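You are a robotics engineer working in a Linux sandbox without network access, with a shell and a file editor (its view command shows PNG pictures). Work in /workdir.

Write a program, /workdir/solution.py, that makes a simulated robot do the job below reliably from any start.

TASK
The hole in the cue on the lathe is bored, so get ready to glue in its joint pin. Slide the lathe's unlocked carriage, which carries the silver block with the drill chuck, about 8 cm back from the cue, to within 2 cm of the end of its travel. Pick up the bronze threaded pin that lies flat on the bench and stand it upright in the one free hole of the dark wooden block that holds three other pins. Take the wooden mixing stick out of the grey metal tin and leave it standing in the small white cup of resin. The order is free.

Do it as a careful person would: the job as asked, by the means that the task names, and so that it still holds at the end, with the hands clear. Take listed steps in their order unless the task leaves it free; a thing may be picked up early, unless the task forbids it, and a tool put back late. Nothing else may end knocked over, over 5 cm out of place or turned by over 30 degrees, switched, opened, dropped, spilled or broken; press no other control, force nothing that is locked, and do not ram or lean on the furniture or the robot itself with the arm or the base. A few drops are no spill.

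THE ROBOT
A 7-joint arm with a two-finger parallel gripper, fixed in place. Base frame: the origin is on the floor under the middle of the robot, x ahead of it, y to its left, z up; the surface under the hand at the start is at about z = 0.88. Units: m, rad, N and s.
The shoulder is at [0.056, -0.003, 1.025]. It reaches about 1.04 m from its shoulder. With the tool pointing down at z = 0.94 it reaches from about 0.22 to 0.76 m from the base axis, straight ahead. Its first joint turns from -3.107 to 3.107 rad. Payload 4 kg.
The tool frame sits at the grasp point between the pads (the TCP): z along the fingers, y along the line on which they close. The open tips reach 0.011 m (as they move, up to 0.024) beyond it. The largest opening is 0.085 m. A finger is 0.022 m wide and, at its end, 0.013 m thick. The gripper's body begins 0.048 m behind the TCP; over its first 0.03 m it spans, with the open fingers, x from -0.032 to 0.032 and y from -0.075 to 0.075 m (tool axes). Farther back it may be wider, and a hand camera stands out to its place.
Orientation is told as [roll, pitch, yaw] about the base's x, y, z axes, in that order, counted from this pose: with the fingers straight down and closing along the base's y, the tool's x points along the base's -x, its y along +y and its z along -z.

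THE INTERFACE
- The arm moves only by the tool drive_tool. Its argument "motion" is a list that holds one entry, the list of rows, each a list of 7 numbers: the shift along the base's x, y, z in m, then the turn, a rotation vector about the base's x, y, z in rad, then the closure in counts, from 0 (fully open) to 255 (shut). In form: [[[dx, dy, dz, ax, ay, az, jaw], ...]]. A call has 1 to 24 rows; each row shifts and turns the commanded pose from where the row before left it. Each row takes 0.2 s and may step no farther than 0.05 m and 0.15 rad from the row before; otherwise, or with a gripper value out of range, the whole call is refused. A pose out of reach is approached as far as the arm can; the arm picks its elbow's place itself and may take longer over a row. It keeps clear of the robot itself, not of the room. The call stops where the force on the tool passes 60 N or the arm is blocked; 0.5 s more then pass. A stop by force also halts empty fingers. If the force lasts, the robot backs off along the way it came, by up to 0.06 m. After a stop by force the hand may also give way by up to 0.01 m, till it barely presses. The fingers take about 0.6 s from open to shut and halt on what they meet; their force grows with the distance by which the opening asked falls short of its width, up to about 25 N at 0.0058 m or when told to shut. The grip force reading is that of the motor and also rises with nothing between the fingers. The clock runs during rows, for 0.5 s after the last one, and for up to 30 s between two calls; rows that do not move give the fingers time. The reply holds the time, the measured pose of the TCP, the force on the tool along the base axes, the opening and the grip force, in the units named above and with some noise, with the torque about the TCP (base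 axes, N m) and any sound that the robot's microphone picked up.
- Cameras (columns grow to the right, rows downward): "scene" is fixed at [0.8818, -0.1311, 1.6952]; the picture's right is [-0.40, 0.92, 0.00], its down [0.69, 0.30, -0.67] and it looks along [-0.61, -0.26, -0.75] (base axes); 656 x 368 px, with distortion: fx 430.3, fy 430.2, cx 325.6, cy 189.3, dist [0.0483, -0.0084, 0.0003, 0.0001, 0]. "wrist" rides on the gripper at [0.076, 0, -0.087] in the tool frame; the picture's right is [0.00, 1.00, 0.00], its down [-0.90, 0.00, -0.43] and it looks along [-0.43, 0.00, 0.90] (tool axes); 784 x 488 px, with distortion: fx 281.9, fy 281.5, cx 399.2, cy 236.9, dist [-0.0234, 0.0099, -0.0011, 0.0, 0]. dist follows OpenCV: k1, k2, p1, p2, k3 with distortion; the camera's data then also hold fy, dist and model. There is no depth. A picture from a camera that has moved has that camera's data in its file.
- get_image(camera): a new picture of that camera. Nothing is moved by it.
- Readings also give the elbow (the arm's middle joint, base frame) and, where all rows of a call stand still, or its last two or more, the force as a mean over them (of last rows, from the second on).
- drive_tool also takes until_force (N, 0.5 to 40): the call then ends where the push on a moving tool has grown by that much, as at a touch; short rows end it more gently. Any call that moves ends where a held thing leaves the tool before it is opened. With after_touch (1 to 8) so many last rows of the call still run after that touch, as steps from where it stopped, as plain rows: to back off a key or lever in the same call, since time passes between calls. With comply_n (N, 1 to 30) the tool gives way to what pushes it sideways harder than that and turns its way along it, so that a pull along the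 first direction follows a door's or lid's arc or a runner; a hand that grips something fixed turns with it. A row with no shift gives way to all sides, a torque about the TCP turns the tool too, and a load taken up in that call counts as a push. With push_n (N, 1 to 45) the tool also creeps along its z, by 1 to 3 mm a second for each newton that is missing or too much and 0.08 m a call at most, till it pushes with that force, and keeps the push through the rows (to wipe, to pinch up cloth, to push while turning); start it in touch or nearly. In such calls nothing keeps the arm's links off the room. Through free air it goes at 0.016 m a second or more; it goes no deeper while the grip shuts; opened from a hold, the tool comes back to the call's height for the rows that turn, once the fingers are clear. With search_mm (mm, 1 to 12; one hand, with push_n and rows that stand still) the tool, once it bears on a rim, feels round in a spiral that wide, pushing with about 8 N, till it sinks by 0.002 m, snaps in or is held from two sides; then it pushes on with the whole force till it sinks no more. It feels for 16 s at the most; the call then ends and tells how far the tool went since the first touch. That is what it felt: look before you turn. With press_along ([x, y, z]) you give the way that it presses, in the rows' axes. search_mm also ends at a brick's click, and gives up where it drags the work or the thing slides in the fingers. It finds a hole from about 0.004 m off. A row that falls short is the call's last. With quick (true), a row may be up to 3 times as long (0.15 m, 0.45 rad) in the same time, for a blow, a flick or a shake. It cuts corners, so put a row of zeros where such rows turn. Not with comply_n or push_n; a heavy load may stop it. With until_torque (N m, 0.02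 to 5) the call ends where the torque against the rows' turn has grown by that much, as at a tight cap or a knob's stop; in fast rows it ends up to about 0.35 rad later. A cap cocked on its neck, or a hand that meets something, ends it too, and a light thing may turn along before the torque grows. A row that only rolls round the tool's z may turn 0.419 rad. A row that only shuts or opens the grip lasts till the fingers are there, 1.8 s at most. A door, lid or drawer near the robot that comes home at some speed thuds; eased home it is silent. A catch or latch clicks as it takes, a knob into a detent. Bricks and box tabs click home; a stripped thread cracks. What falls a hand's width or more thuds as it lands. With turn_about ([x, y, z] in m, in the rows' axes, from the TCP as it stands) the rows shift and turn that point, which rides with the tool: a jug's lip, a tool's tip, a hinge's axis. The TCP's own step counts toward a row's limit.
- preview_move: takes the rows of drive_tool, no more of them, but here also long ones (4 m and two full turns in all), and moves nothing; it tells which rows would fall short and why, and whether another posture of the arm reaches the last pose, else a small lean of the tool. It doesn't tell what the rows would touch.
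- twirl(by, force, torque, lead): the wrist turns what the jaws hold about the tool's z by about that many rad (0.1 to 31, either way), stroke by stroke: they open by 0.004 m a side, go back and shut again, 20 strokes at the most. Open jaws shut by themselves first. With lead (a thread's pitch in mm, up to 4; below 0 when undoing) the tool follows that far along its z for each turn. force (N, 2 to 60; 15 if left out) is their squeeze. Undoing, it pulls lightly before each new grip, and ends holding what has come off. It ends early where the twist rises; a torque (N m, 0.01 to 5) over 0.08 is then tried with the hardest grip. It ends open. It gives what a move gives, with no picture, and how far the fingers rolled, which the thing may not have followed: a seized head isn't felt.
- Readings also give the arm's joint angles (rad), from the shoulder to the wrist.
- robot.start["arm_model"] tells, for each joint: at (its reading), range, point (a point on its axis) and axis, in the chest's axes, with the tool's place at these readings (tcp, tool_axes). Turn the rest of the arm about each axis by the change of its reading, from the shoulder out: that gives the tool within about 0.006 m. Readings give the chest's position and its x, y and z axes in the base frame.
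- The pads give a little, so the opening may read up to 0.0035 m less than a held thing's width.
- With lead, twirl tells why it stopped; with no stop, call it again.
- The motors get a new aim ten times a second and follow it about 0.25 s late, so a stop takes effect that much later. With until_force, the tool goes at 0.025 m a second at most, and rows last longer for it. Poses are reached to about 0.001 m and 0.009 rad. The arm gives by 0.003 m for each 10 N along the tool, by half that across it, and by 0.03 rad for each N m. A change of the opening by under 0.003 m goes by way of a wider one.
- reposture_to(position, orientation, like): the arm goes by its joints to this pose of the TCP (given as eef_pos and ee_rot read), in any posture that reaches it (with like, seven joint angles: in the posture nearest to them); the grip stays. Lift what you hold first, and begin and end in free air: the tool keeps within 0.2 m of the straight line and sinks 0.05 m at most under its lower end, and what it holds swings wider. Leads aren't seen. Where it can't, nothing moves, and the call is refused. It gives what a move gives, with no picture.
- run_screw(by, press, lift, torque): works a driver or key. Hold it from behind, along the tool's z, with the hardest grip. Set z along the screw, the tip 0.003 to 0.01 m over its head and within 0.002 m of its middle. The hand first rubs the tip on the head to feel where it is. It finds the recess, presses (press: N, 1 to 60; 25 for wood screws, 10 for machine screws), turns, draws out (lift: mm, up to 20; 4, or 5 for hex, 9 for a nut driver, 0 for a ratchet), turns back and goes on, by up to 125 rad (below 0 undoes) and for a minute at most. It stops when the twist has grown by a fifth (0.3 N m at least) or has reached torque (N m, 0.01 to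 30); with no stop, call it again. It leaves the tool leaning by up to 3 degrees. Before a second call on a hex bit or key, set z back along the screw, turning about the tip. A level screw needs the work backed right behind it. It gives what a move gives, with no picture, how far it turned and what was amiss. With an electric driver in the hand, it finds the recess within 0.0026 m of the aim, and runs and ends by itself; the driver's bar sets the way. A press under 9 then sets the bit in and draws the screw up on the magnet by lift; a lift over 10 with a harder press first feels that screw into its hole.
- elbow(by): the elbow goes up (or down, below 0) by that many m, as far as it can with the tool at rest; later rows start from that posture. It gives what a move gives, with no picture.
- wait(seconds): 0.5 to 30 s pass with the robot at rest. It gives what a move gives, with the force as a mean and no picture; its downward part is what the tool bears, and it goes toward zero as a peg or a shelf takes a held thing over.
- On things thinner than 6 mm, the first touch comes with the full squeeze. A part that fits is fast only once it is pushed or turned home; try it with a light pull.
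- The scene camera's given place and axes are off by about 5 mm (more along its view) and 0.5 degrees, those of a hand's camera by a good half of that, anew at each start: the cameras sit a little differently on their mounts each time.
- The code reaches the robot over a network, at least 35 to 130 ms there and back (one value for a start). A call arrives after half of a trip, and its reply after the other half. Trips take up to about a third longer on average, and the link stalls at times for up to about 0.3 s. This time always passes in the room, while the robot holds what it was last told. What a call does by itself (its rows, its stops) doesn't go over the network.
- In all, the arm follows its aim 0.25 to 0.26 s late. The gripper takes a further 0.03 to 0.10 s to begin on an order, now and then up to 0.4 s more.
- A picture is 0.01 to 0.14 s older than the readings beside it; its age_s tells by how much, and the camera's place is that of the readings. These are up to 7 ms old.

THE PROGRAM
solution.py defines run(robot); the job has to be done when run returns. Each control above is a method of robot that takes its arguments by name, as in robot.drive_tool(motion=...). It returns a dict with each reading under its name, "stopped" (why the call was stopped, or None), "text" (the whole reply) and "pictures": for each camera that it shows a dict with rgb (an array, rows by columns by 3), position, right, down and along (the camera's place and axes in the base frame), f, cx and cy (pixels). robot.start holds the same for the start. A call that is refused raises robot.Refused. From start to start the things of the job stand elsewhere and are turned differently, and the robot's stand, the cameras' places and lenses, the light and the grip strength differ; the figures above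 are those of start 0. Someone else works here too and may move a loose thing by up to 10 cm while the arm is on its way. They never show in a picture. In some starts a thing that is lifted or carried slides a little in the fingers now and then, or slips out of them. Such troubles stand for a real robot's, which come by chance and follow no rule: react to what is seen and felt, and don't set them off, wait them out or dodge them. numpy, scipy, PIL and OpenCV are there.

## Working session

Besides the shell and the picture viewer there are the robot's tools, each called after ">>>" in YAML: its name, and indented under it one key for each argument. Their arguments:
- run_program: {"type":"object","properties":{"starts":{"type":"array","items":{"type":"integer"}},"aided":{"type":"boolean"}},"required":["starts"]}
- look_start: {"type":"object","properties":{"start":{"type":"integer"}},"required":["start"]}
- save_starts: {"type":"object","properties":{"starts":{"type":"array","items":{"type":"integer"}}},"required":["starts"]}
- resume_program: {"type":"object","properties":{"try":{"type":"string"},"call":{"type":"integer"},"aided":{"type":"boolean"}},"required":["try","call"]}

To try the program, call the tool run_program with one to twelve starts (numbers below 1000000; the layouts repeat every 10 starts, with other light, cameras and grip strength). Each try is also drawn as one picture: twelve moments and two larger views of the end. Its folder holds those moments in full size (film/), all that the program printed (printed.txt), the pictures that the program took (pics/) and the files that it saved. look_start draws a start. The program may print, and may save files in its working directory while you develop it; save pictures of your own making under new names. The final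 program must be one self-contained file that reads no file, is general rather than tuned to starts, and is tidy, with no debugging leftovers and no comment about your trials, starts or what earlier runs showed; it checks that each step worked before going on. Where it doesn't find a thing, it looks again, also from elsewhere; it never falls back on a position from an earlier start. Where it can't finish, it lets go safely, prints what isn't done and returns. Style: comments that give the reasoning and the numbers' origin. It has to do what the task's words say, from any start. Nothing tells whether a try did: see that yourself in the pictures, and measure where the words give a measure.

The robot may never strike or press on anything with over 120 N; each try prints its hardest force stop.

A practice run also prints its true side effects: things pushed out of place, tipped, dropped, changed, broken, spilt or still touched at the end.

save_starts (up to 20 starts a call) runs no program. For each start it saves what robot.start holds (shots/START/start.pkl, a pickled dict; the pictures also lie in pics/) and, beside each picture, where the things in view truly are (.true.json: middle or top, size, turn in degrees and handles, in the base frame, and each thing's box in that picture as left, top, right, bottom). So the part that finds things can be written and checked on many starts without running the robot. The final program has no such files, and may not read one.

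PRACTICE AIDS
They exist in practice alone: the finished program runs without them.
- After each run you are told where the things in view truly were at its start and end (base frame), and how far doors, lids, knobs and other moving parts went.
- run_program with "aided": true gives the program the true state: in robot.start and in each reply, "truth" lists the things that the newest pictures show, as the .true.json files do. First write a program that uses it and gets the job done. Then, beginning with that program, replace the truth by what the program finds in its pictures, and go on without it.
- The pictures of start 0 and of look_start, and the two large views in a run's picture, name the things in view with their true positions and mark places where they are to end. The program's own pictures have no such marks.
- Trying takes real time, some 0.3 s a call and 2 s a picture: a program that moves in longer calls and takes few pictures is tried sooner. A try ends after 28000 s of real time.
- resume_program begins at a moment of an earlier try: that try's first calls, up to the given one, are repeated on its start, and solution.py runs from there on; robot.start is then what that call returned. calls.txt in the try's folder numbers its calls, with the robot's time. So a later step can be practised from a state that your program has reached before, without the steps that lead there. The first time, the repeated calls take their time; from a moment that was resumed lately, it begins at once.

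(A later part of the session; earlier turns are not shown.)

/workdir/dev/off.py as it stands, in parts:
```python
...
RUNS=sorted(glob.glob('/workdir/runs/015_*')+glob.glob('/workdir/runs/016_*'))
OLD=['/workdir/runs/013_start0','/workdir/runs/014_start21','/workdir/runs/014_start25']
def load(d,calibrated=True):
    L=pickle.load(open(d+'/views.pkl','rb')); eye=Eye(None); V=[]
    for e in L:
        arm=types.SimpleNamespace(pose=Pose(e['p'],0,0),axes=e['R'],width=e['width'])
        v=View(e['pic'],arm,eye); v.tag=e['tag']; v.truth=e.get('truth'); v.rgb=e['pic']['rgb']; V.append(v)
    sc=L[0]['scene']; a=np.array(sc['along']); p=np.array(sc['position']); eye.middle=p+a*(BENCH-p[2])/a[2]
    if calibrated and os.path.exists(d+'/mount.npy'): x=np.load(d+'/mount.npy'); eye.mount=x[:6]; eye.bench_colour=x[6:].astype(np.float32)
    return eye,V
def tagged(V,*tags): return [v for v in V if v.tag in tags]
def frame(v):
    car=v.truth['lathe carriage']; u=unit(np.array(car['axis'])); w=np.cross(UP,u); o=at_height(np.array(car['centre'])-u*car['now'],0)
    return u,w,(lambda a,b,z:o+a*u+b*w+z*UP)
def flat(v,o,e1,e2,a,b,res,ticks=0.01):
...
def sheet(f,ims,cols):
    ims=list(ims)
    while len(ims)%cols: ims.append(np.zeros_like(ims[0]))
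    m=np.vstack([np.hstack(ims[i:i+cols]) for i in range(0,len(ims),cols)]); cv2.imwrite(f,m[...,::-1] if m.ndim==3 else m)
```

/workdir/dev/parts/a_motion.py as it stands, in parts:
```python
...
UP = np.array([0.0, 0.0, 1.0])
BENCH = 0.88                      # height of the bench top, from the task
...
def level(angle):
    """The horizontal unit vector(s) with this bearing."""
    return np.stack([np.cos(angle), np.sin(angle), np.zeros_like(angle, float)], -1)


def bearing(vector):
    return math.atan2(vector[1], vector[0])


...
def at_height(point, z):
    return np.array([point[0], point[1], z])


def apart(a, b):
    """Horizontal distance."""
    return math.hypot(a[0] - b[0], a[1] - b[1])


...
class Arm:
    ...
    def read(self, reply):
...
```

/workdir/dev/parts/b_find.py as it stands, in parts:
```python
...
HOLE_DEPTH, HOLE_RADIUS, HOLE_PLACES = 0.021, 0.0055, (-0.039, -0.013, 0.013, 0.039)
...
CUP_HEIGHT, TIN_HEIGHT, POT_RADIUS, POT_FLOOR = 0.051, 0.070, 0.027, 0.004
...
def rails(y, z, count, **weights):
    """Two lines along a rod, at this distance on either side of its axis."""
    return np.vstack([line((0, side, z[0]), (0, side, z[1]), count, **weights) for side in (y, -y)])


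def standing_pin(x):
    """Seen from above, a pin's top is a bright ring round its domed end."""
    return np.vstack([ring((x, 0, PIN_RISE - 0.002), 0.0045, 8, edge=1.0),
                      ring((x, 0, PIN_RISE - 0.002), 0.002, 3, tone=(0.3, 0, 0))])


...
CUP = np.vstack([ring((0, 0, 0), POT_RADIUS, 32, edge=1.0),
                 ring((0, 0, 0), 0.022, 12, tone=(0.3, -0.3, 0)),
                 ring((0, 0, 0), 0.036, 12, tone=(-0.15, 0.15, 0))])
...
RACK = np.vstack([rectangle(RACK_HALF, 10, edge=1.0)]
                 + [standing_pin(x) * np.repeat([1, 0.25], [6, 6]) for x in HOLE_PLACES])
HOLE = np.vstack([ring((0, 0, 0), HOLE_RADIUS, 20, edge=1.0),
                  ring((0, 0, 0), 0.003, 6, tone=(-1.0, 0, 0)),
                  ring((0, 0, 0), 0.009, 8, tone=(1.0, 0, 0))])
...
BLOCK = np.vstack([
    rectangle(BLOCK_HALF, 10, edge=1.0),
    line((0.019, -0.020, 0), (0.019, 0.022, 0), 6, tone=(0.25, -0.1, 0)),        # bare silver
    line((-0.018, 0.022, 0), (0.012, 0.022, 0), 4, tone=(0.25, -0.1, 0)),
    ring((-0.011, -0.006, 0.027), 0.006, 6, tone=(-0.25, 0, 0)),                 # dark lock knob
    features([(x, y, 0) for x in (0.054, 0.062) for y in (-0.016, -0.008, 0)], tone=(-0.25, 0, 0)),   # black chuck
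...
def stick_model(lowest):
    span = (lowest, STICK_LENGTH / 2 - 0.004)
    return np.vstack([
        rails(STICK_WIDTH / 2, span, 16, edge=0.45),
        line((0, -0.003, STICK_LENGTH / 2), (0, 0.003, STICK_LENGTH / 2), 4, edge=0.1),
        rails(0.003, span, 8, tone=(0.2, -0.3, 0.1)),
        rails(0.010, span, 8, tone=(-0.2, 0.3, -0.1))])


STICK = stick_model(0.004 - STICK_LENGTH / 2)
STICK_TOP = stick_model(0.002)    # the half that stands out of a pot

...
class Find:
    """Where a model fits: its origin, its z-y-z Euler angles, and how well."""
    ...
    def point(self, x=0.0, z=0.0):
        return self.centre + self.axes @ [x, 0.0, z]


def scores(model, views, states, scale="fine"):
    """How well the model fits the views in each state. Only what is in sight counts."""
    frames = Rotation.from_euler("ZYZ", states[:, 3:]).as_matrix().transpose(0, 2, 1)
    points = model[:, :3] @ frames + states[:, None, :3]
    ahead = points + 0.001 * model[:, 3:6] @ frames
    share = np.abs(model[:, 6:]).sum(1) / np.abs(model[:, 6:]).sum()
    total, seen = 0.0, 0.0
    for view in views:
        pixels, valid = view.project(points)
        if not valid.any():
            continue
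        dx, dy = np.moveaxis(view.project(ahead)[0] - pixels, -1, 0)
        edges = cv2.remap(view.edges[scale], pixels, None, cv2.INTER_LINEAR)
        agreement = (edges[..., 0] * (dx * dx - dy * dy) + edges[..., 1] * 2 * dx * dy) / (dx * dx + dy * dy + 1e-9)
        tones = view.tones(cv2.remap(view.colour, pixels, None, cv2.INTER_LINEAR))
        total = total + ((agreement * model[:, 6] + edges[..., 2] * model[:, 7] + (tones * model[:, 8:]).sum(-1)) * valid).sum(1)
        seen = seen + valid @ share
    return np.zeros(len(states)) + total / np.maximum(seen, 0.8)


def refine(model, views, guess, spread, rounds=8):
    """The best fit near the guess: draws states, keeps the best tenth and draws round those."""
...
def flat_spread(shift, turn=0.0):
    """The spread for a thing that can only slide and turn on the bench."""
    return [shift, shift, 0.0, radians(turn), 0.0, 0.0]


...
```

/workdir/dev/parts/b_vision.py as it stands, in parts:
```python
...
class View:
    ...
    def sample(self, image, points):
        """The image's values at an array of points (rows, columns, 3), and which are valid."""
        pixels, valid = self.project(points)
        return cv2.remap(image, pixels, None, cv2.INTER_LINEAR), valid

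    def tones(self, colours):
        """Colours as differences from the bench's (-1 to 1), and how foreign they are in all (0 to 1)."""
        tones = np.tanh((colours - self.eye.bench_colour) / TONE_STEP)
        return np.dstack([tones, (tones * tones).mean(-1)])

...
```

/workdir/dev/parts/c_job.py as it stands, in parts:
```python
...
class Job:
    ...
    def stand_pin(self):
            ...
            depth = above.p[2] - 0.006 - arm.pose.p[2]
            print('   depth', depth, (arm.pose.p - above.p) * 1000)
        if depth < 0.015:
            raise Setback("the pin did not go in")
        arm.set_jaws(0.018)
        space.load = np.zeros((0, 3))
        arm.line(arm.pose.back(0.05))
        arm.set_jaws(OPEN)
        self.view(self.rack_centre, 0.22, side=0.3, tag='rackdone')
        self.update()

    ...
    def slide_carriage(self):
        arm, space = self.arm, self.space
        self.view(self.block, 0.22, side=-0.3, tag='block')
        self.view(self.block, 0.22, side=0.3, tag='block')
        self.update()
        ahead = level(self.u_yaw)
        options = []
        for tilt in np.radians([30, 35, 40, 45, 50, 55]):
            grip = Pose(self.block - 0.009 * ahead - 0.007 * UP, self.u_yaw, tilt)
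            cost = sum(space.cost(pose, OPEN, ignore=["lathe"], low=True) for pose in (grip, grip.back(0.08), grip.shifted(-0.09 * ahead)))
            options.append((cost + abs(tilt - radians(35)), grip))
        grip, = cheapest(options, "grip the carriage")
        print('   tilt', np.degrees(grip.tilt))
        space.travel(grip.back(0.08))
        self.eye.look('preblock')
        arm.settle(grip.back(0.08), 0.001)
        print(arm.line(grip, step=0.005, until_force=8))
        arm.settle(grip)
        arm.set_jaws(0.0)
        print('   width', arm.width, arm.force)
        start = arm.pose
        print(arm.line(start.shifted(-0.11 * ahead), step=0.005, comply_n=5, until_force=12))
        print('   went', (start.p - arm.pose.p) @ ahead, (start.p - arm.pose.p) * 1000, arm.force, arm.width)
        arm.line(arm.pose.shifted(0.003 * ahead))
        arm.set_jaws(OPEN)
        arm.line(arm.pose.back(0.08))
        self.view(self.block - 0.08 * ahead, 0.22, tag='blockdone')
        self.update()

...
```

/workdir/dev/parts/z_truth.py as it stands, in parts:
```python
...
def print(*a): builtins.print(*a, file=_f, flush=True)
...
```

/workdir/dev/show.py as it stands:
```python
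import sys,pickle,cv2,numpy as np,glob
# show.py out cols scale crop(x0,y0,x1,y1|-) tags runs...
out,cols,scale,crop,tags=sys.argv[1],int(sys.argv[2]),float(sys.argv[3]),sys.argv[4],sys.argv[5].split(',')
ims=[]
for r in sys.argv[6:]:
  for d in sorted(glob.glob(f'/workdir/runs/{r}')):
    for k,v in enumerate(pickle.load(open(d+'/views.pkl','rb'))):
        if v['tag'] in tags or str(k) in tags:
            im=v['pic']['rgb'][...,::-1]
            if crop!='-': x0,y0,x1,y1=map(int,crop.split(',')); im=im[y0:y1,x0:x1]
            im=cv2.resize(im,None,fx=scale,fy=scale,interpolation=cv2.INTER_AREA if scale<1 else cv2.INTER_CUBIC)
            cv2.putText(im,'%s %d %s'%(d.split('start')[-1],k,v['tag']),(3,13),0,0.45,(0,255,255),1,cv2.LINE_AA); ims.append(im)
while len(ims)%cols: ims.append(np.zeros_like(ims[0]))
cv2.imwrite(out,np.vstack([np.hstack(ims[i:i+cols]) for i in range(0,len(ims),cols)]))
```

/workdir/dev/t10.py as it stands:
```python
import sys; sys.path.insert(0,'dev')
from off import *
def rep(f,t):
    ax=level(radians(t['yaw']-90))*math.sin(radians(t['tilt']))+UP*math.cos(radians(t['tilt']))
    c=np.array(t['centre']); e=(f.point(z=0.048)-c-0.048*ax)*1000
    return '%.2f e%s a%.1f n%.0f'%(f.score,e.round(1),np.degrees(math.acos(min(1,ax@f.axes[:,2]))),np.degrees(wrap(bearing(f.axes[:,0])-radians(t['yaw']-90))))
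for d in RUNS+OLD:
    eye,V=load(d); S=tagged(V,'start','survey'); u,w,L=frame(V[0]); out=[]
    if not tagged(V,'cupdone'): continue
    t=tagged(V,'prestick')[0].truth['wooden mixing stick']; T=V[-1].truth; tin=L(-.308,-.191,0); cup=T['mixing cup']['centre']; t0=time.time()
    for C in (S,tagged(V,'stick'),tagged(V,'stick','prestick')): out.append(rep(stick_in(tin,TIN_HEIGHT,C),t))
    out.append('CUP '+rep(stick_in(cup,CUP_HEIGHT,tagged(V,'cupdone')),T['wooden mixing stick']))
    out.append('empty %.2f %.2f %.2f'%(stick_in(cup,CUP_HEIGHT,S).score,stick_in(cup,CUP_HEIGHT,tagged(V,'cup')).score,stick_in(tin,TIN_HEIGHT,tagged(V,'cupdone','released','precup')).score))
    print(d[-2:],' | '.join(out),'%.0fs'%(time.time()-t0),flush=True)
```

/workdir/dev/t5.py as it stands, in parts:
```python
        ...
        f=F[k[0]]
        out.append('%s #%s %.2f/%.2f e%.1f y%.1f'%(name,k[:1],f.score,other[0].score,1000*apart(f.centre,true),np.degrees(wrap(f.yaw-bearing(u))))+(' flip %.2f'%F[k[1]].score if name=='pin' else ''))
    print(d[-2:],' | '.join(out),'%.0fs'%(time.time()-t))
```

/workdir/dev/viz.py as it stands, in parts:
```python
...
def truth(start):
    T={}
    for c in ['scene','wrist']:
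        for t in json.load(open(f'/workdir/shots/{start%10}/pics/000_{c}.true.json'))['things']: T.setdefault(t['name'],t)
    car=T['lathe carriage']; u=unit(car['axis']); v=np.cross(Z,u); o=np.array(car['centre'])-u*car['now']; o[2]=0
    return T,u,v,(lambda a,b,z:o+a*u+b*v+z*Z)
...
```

```bash
cd /workdir; python - <<'E'
p='dev/parts/b_find.py'; s=open(p).read()
a=s.index("        rails(0.003, span, 8, tone=(0.2, -0.3, 0.1)),"); b=s.index("STICK = stick_model")
s=s[:a]+'''        rails(0.002, span, 8, busy=-0.15, tone=(0.25, -0.5, 0.45), foreign=-0.4)])   # pale, but as yellow as the bench


'''+s[b:]
s=s.replace("stick_model(0.002)","stick_model(0.012)")
open(p,'w').write(s)
E
python dev/t10.py
```

```text
26 1.15 e[-0.1  0.1 -1.5] a1.3 n-0 | 0.97 e[-0.1  0.3 -1.9] a1.6 n-8 | 1.08 e[-0.  -0.1 -2.1] a0.9 n-7 | CUP 1.28 e[-0.4 -0.5  0.9] a0.9 n-2 | empty 0.33 0.15 0.00 4s
23 1.10 e[ 0.2  0.5 -0.3] a1.3 n1 | 0.87 e[-0.3  1.9 -2.3] a0.5 n-3 | 0.97 e[-0.4  1.4 -1.3] a0.5 n-2 | CUP 1.16 e[-0.3  0.3  0.2] a0.6 n-1 | empty 0.49 0.40 0.14 5s
24 1.16 e[-0.1  0.3 -1.7] a0.8 n2 | 0.89 e[-0.7  0.2 -1.2] a0.8 n-7 | 1.01 e[-0.6  0.4 -1.2] a0.3 n-7 | CUP 1.22 e[-0.6  0.   0.1] a1.0 n3 | empty 0.34 0.33 0.20 6s
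27 1.05 e[ 0.1  0.6 -1.2] a1.6 n-2 | 0.86 e[ 0.5  1.6 -0.1] a0.6 n-3 | 0.94 e[0.4 0.4 1.5] a0.5 n-7 | CUP 1.10 e[-0.5  0.6  0.4] a0.8 n-3 | empty 0.26 0.26 0.39 6s
28 1.27 e[-0.   0.2 -1.4] a2.2 n2 | 1.11 e[-0.6  0.3 -0.8] a0.4 n-2 | 1.19 e[-0.6  0.2 -0.8] a0.4 n-3 | CUP 1.34 e[0.3 0.1 1.4] a0.5 n-0 | empty 0.41 1.09 0.00 5s
29 1.12 e[ 0.5  0.  -1.6] a1.8 n-2 | 0.88 e[ 0.1 -0.3 -2.2] a0.7 n-10 | 0.97 e[ 0.7 -0.3 -0. ] a0.5 n-9 | CUP 1.19 e[-2.1 -0.4 -0.7] a0.6 n-0 | empty 0.30 0.46 0.00 4s
t0 1.21 e[ 0.2 -0.3 -1.3] a1.5 n-2 | 0.98 e[ 0.2  0.4 -2.3] a0.4 n-3 | 1.04 e[-0.2  0.3 -1.9] a0.1 n-3 | CUP 1.15 e[ 0.2  0.7 -0.7] a1.4 n-1 | empty 0.29 0.24 0.10 5s
21 1.12 e[ 0.1  0.2 -0.9] a2.5 n5 | 1.03 e[-1.2 -0.9  1. ] a1.4 n4 | 1.06 e[-0.7  0.8 -1.6] a0.5 n3 | CUP 1.03 e[ 0.  -0.2  0.7] a0.6 n3 | empty 0.46 0.44 0.28 4s
25 1.18 e[ 0.5  0.1 -0.9] a2.1 n-1 | 1.03 e[-0.5 -0.5  1.2] a1.9 n2 | 1.08 e[-0.7  0.7 -1.7] a0.3 n1 | CUP 1.19 e[ 0.5 -0.2  0.8] a1.1 n3 | empty 0.82 0.61 0.14 4s
```

```bash
cd /workdir; python dev/show.py dev/m1.png 10 1.6 345,190,455,488 pinheld,preinsert,overhole,stickheld,precup 016_start23 016_start28 015_start26 016_start29
```

```text
(no output)
```

View /workdir/dev/m1.png

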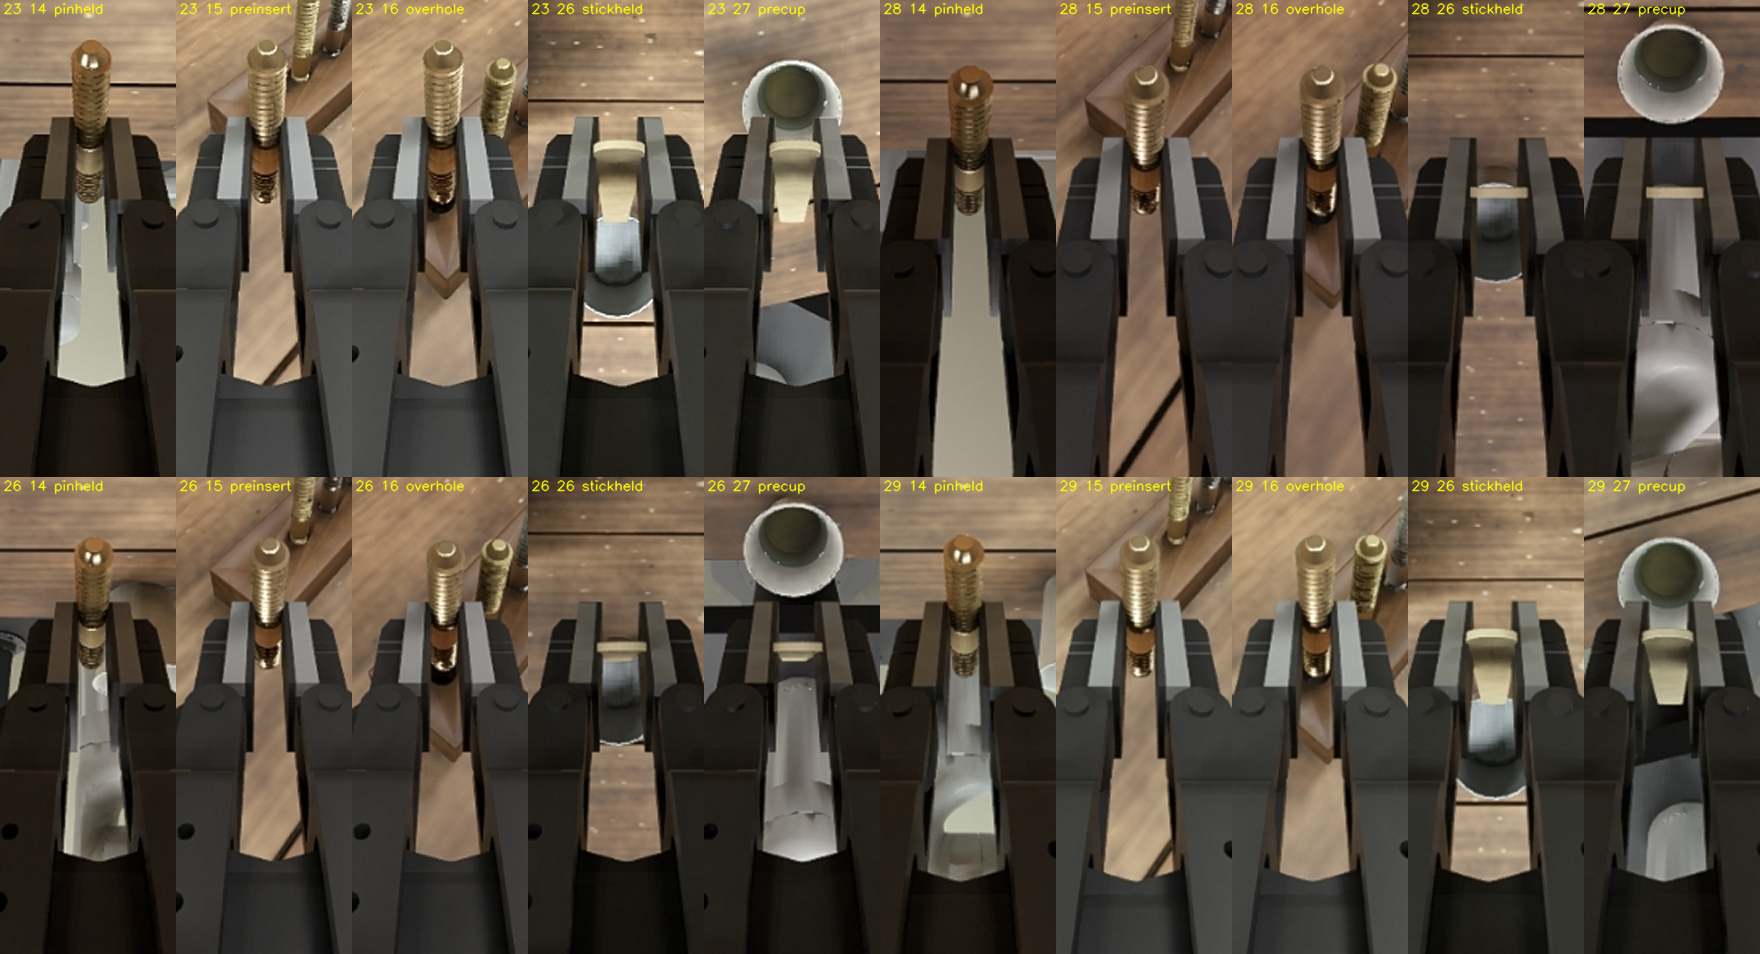

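```bash
cd /workdir; sed -i 's/total \/ np.maximum(seen, 0.8)/total \/ np.maximum(seen, min(0.8 * len(views), 2.0))/' dev/parts/b_find.py; cat > dev/t12.py <<'E'
import sys; sys.path.insert(0,'dev')
from off import *
for d in RUNS+OLD:
    eye,V=load(d); u,w,L=frame(V[0]); out=[]
    if not tagged(V,'cupdone'): continue
    C=tagged(V,'rack')[:2]; rack=refine(RACK,C,Find(L(-.438,.009,.908),bearing(u)),flat_spread(0.002,3))
    for W in (C,tagged(V,'rackdone')):
        H=[refine(HOLE,W,Find(rack.point(x)),flat_spread(0.0007),5) for x in HOLE_PLACES]
        P=[refine(standing_pin(0),W,Find(rack.point(x)),flat_spread(0.0015),5) for x in HOLE_PLACES]
        out.append('H%s P%s'%(np.round([h.score for h in H],1),np.round([h.score for h in P],1)))
        if W is C: e=(H[3].centre-rack.point(0.039))*1000; out.append('d%.1f,%.1f'%(e@u,e@w))
    for name,model,f,tag in [('rack',RACK,rack,'preinsert'),('blk',BLOCK,Find(L(.0572,-.0084,1.073),bearing(u)),'preblock'),('cup',CUP,Find(at_height(V[-1].truth['mixing cup']['centre'],BENCH+CUP_HEIGHT)),'precup')]:
        g=refine(model,tagged(V,tag)[:1],f,flat_spread(0.002,2),6); off=[refine(model,tagged(V,tag)[:1],replace(f,centre=f.centre+0.026*level(f.yaw+a)),flat_spread(0.002,2),6).score for a in np.arange(4)*math.pi/2]
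        out.append('%s %.2f/%.2f e%.1f'%(name,g.score,max(off),1000*apart(g.centre,f.centre)))
    print(d[-2:],' | '.join(out),flush=True)
E
python dev/t12.py
cat > dev/t13.py <<'E'
import sys; sys.path.insert(0,'dev')
from off import *
ims=[]
for d in [RUNS[0],RUNS[2],RUNS[6]]:
    eye,V=load(d); u,w,L=frame(V[0])
    for v in tagged(V,'block','preblock'): ims.append(flat(v,L(.0572,-.0084,1.073),u,-w,(-0.11,0.12),(-0.1,0.1),0.0005,0.02))
sheet('dev/m1.png',ims[:6],3)
E
python dev/t13.py
```

```text
26 H[0.5 0.3 0.2 1.5] P[0.7 0.8 0.8 0. ] | d0.2,0.4 | H[0.8 0.6 0.8 0.4] P[0.8 0.8 0.9 0.8] | rack 0.48/0.39 e0.8 | blk 1.09/0.89 e0.9 | cup 0.70/0.24 e3.0
23 H[-0.   0.1  0.3  1.4] P[0.7 0.8 0.7 0. ] | d0.0,0.0 | H[0.7 0.7 0.8 0.4] P[0.7 0.8 0.8 0.9] | rack 0.44/0.35 e0.3 | blk 0.89/0.83 e0.2 | cup 0.33/0.09 e1.6
24 H[0.5 0.4 0.4 1.4] P[0.6 0.7 0.8 0.1] | d0.2,0.6 | H[0.5 0.7 0.9 0.7] P[0.7 0.8 0.9 0.9] | rack 0.46/0.36 e0.3 | blk 1.05/0.85 e2.0 | cup 0.23/0.12 e1.4
27 H[0.7 0.5 0.  1.5] P[0.7 0.8 0.7 0.1] | d0.2,0.4 | H[0.8 0.6 0.9 0. ] P[0.7 0.8 0.8 0.9] | rack 0.52/0.37 e0.6 | blk 0.77/0.70 e3.8 | cup 0.37/0.34 e3.7
28 H[0.6 0.5 0.3 1.5] P[0.7 0.7 0.8 0.1] | d0.2,0.3 | H[0.8 0.5 1.1 0.7] P[0.7 0.8 0.8 0.9] | rack 0.51/0.48 e0.8 | blk 1.11/0.84 e0.2 | cup 0.73/0.27 e3.0
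29 H[-0.1  0.   0.4  1.4] P[0.7 0.8 0.7 0. ] | d0.3,0.5 | H[0.8 0.5 0.8 0.2] P[0.7 0.8 0.8 0.9] | rack 0.50/0.42 e0.6 | blk 0.95/0.82 e1.0 | cup 0.37/0.35 e1.6
t0 H[0.  0.4 0.3 1.6] P[0.7 0.8 0.7 0. ] | d-0.1,0.1 | H[0.5 0.6 1.1 0.7] P[0.7 0.7 0.8 0.9] | rack 0.51/0.43 e1.2 | blk 0.92/0.68 e0.4 | cup 0.26/0.13 e2.1
21 H[0.6 0.5 0.2 1.4] P[0.8 0.9 0.7 0. ] | d0.4,0.4 | H[0.7 0.7 0.6 0.6] P[0.7 0.8 0.8 0.8] | rack 0.43/0.45 e0.5 | blk 1.04/0.78 e1.1 | cup 0.26/0.04 e1.1
25 H[0.6 0.4 0.3 1.4] P[0.8 0.9 0.8 0. ] | d0.5,0.3 | H[nan nan nan nan] P[nan nan nan nan] | rack 0.47/0.45 e0.9 | blk 1.04/0.82 e1.3 | cup 0.23/0.14 e1.0lib:598: RuntimeWarning: invalid value encountered in scalar divide
```

View /workdir/dev/m1.png

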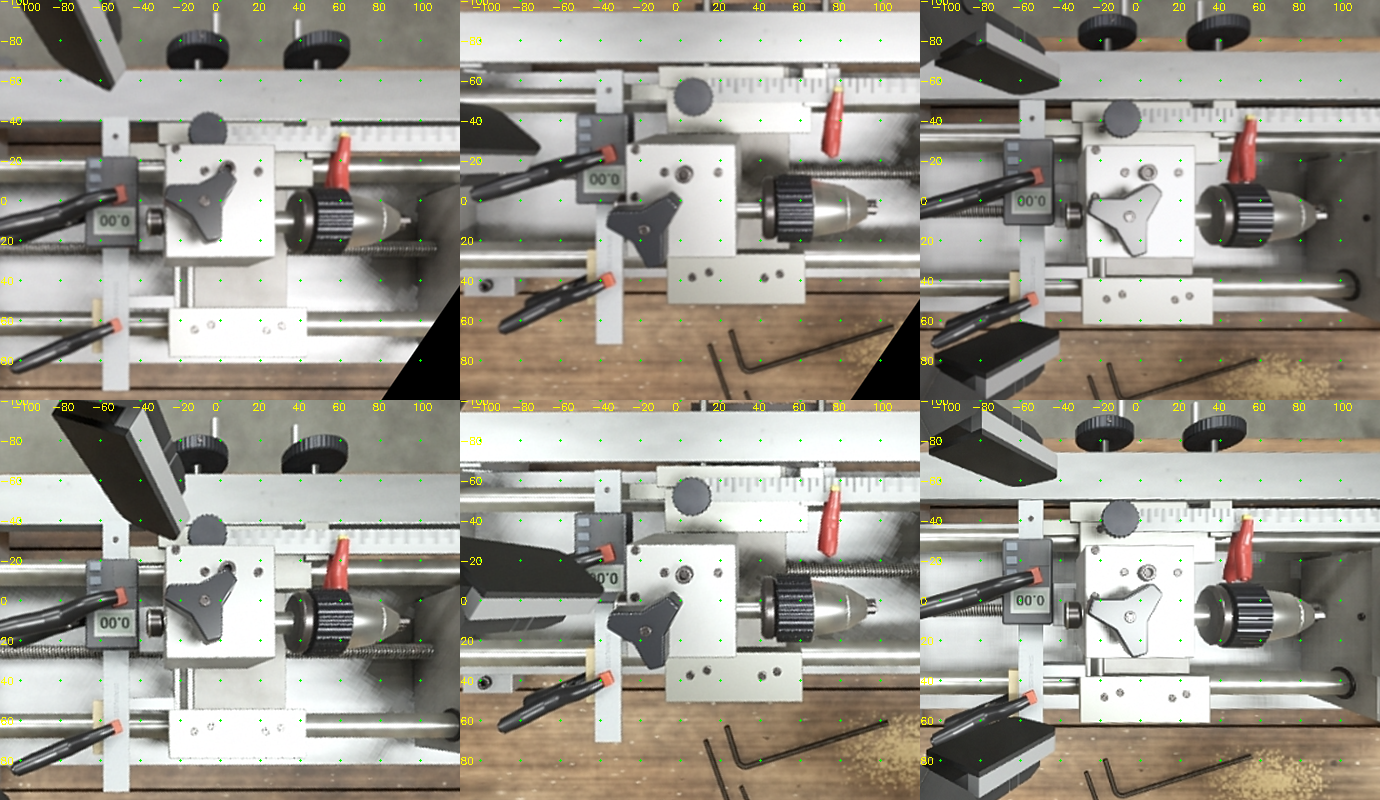

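```bash
cd /workdir; cat > dev/t14.py <<'E'
import sys; sys.path.insert(0,'dev')
from off import *
for d in RUNS[:3]:
    eye,V=load(d); u,w,L=frame(V[0]); W=tagged(V,'block','preblock','survey')
    G=np.stack(np.meshgrid(np.arange(0.02,0.13,0.003),np.arange(-0.02,0.1,0.003),np.arange(-0.13,0,0.003),indexing='ij'),-1).reshape(-1,3)
    P=L(.0572,-.0084,1.073)+G[:,:1]*u+G[:,1:2]*w+G[:,2:]*UP; m=np.ones(len(G))
    for v in W:
        c,ok=v.sample(v.colour,P.reshape(-1,37,3)); m=np.minimum(m,np.where(ok,v.tones(c)[...,1],1).ravel())
    g=G[m>0.7]*1000; print(len(g),g.mean(0),g.min(0),g.max(0),np.linalg.svd(g-g.mean(0))[2][0])
E
python dev/t14.py
```

```text
404 [ 87.849  34.698 -66.302] [ 77.  16. -97.] [101.  52. -37.] [-0.311 -0.254  0.916]
179 [ 87.894  39.682 -68.274] [ 74.  34. -88.] [101.  52. -49.] [ 0.506 -0.075 -0.859]
109 [ 86.826  37.413 -61.771] [ 77.  22. -82.] [ 98.  52. -46.] [ 0.293  0.756 -0.585]
```

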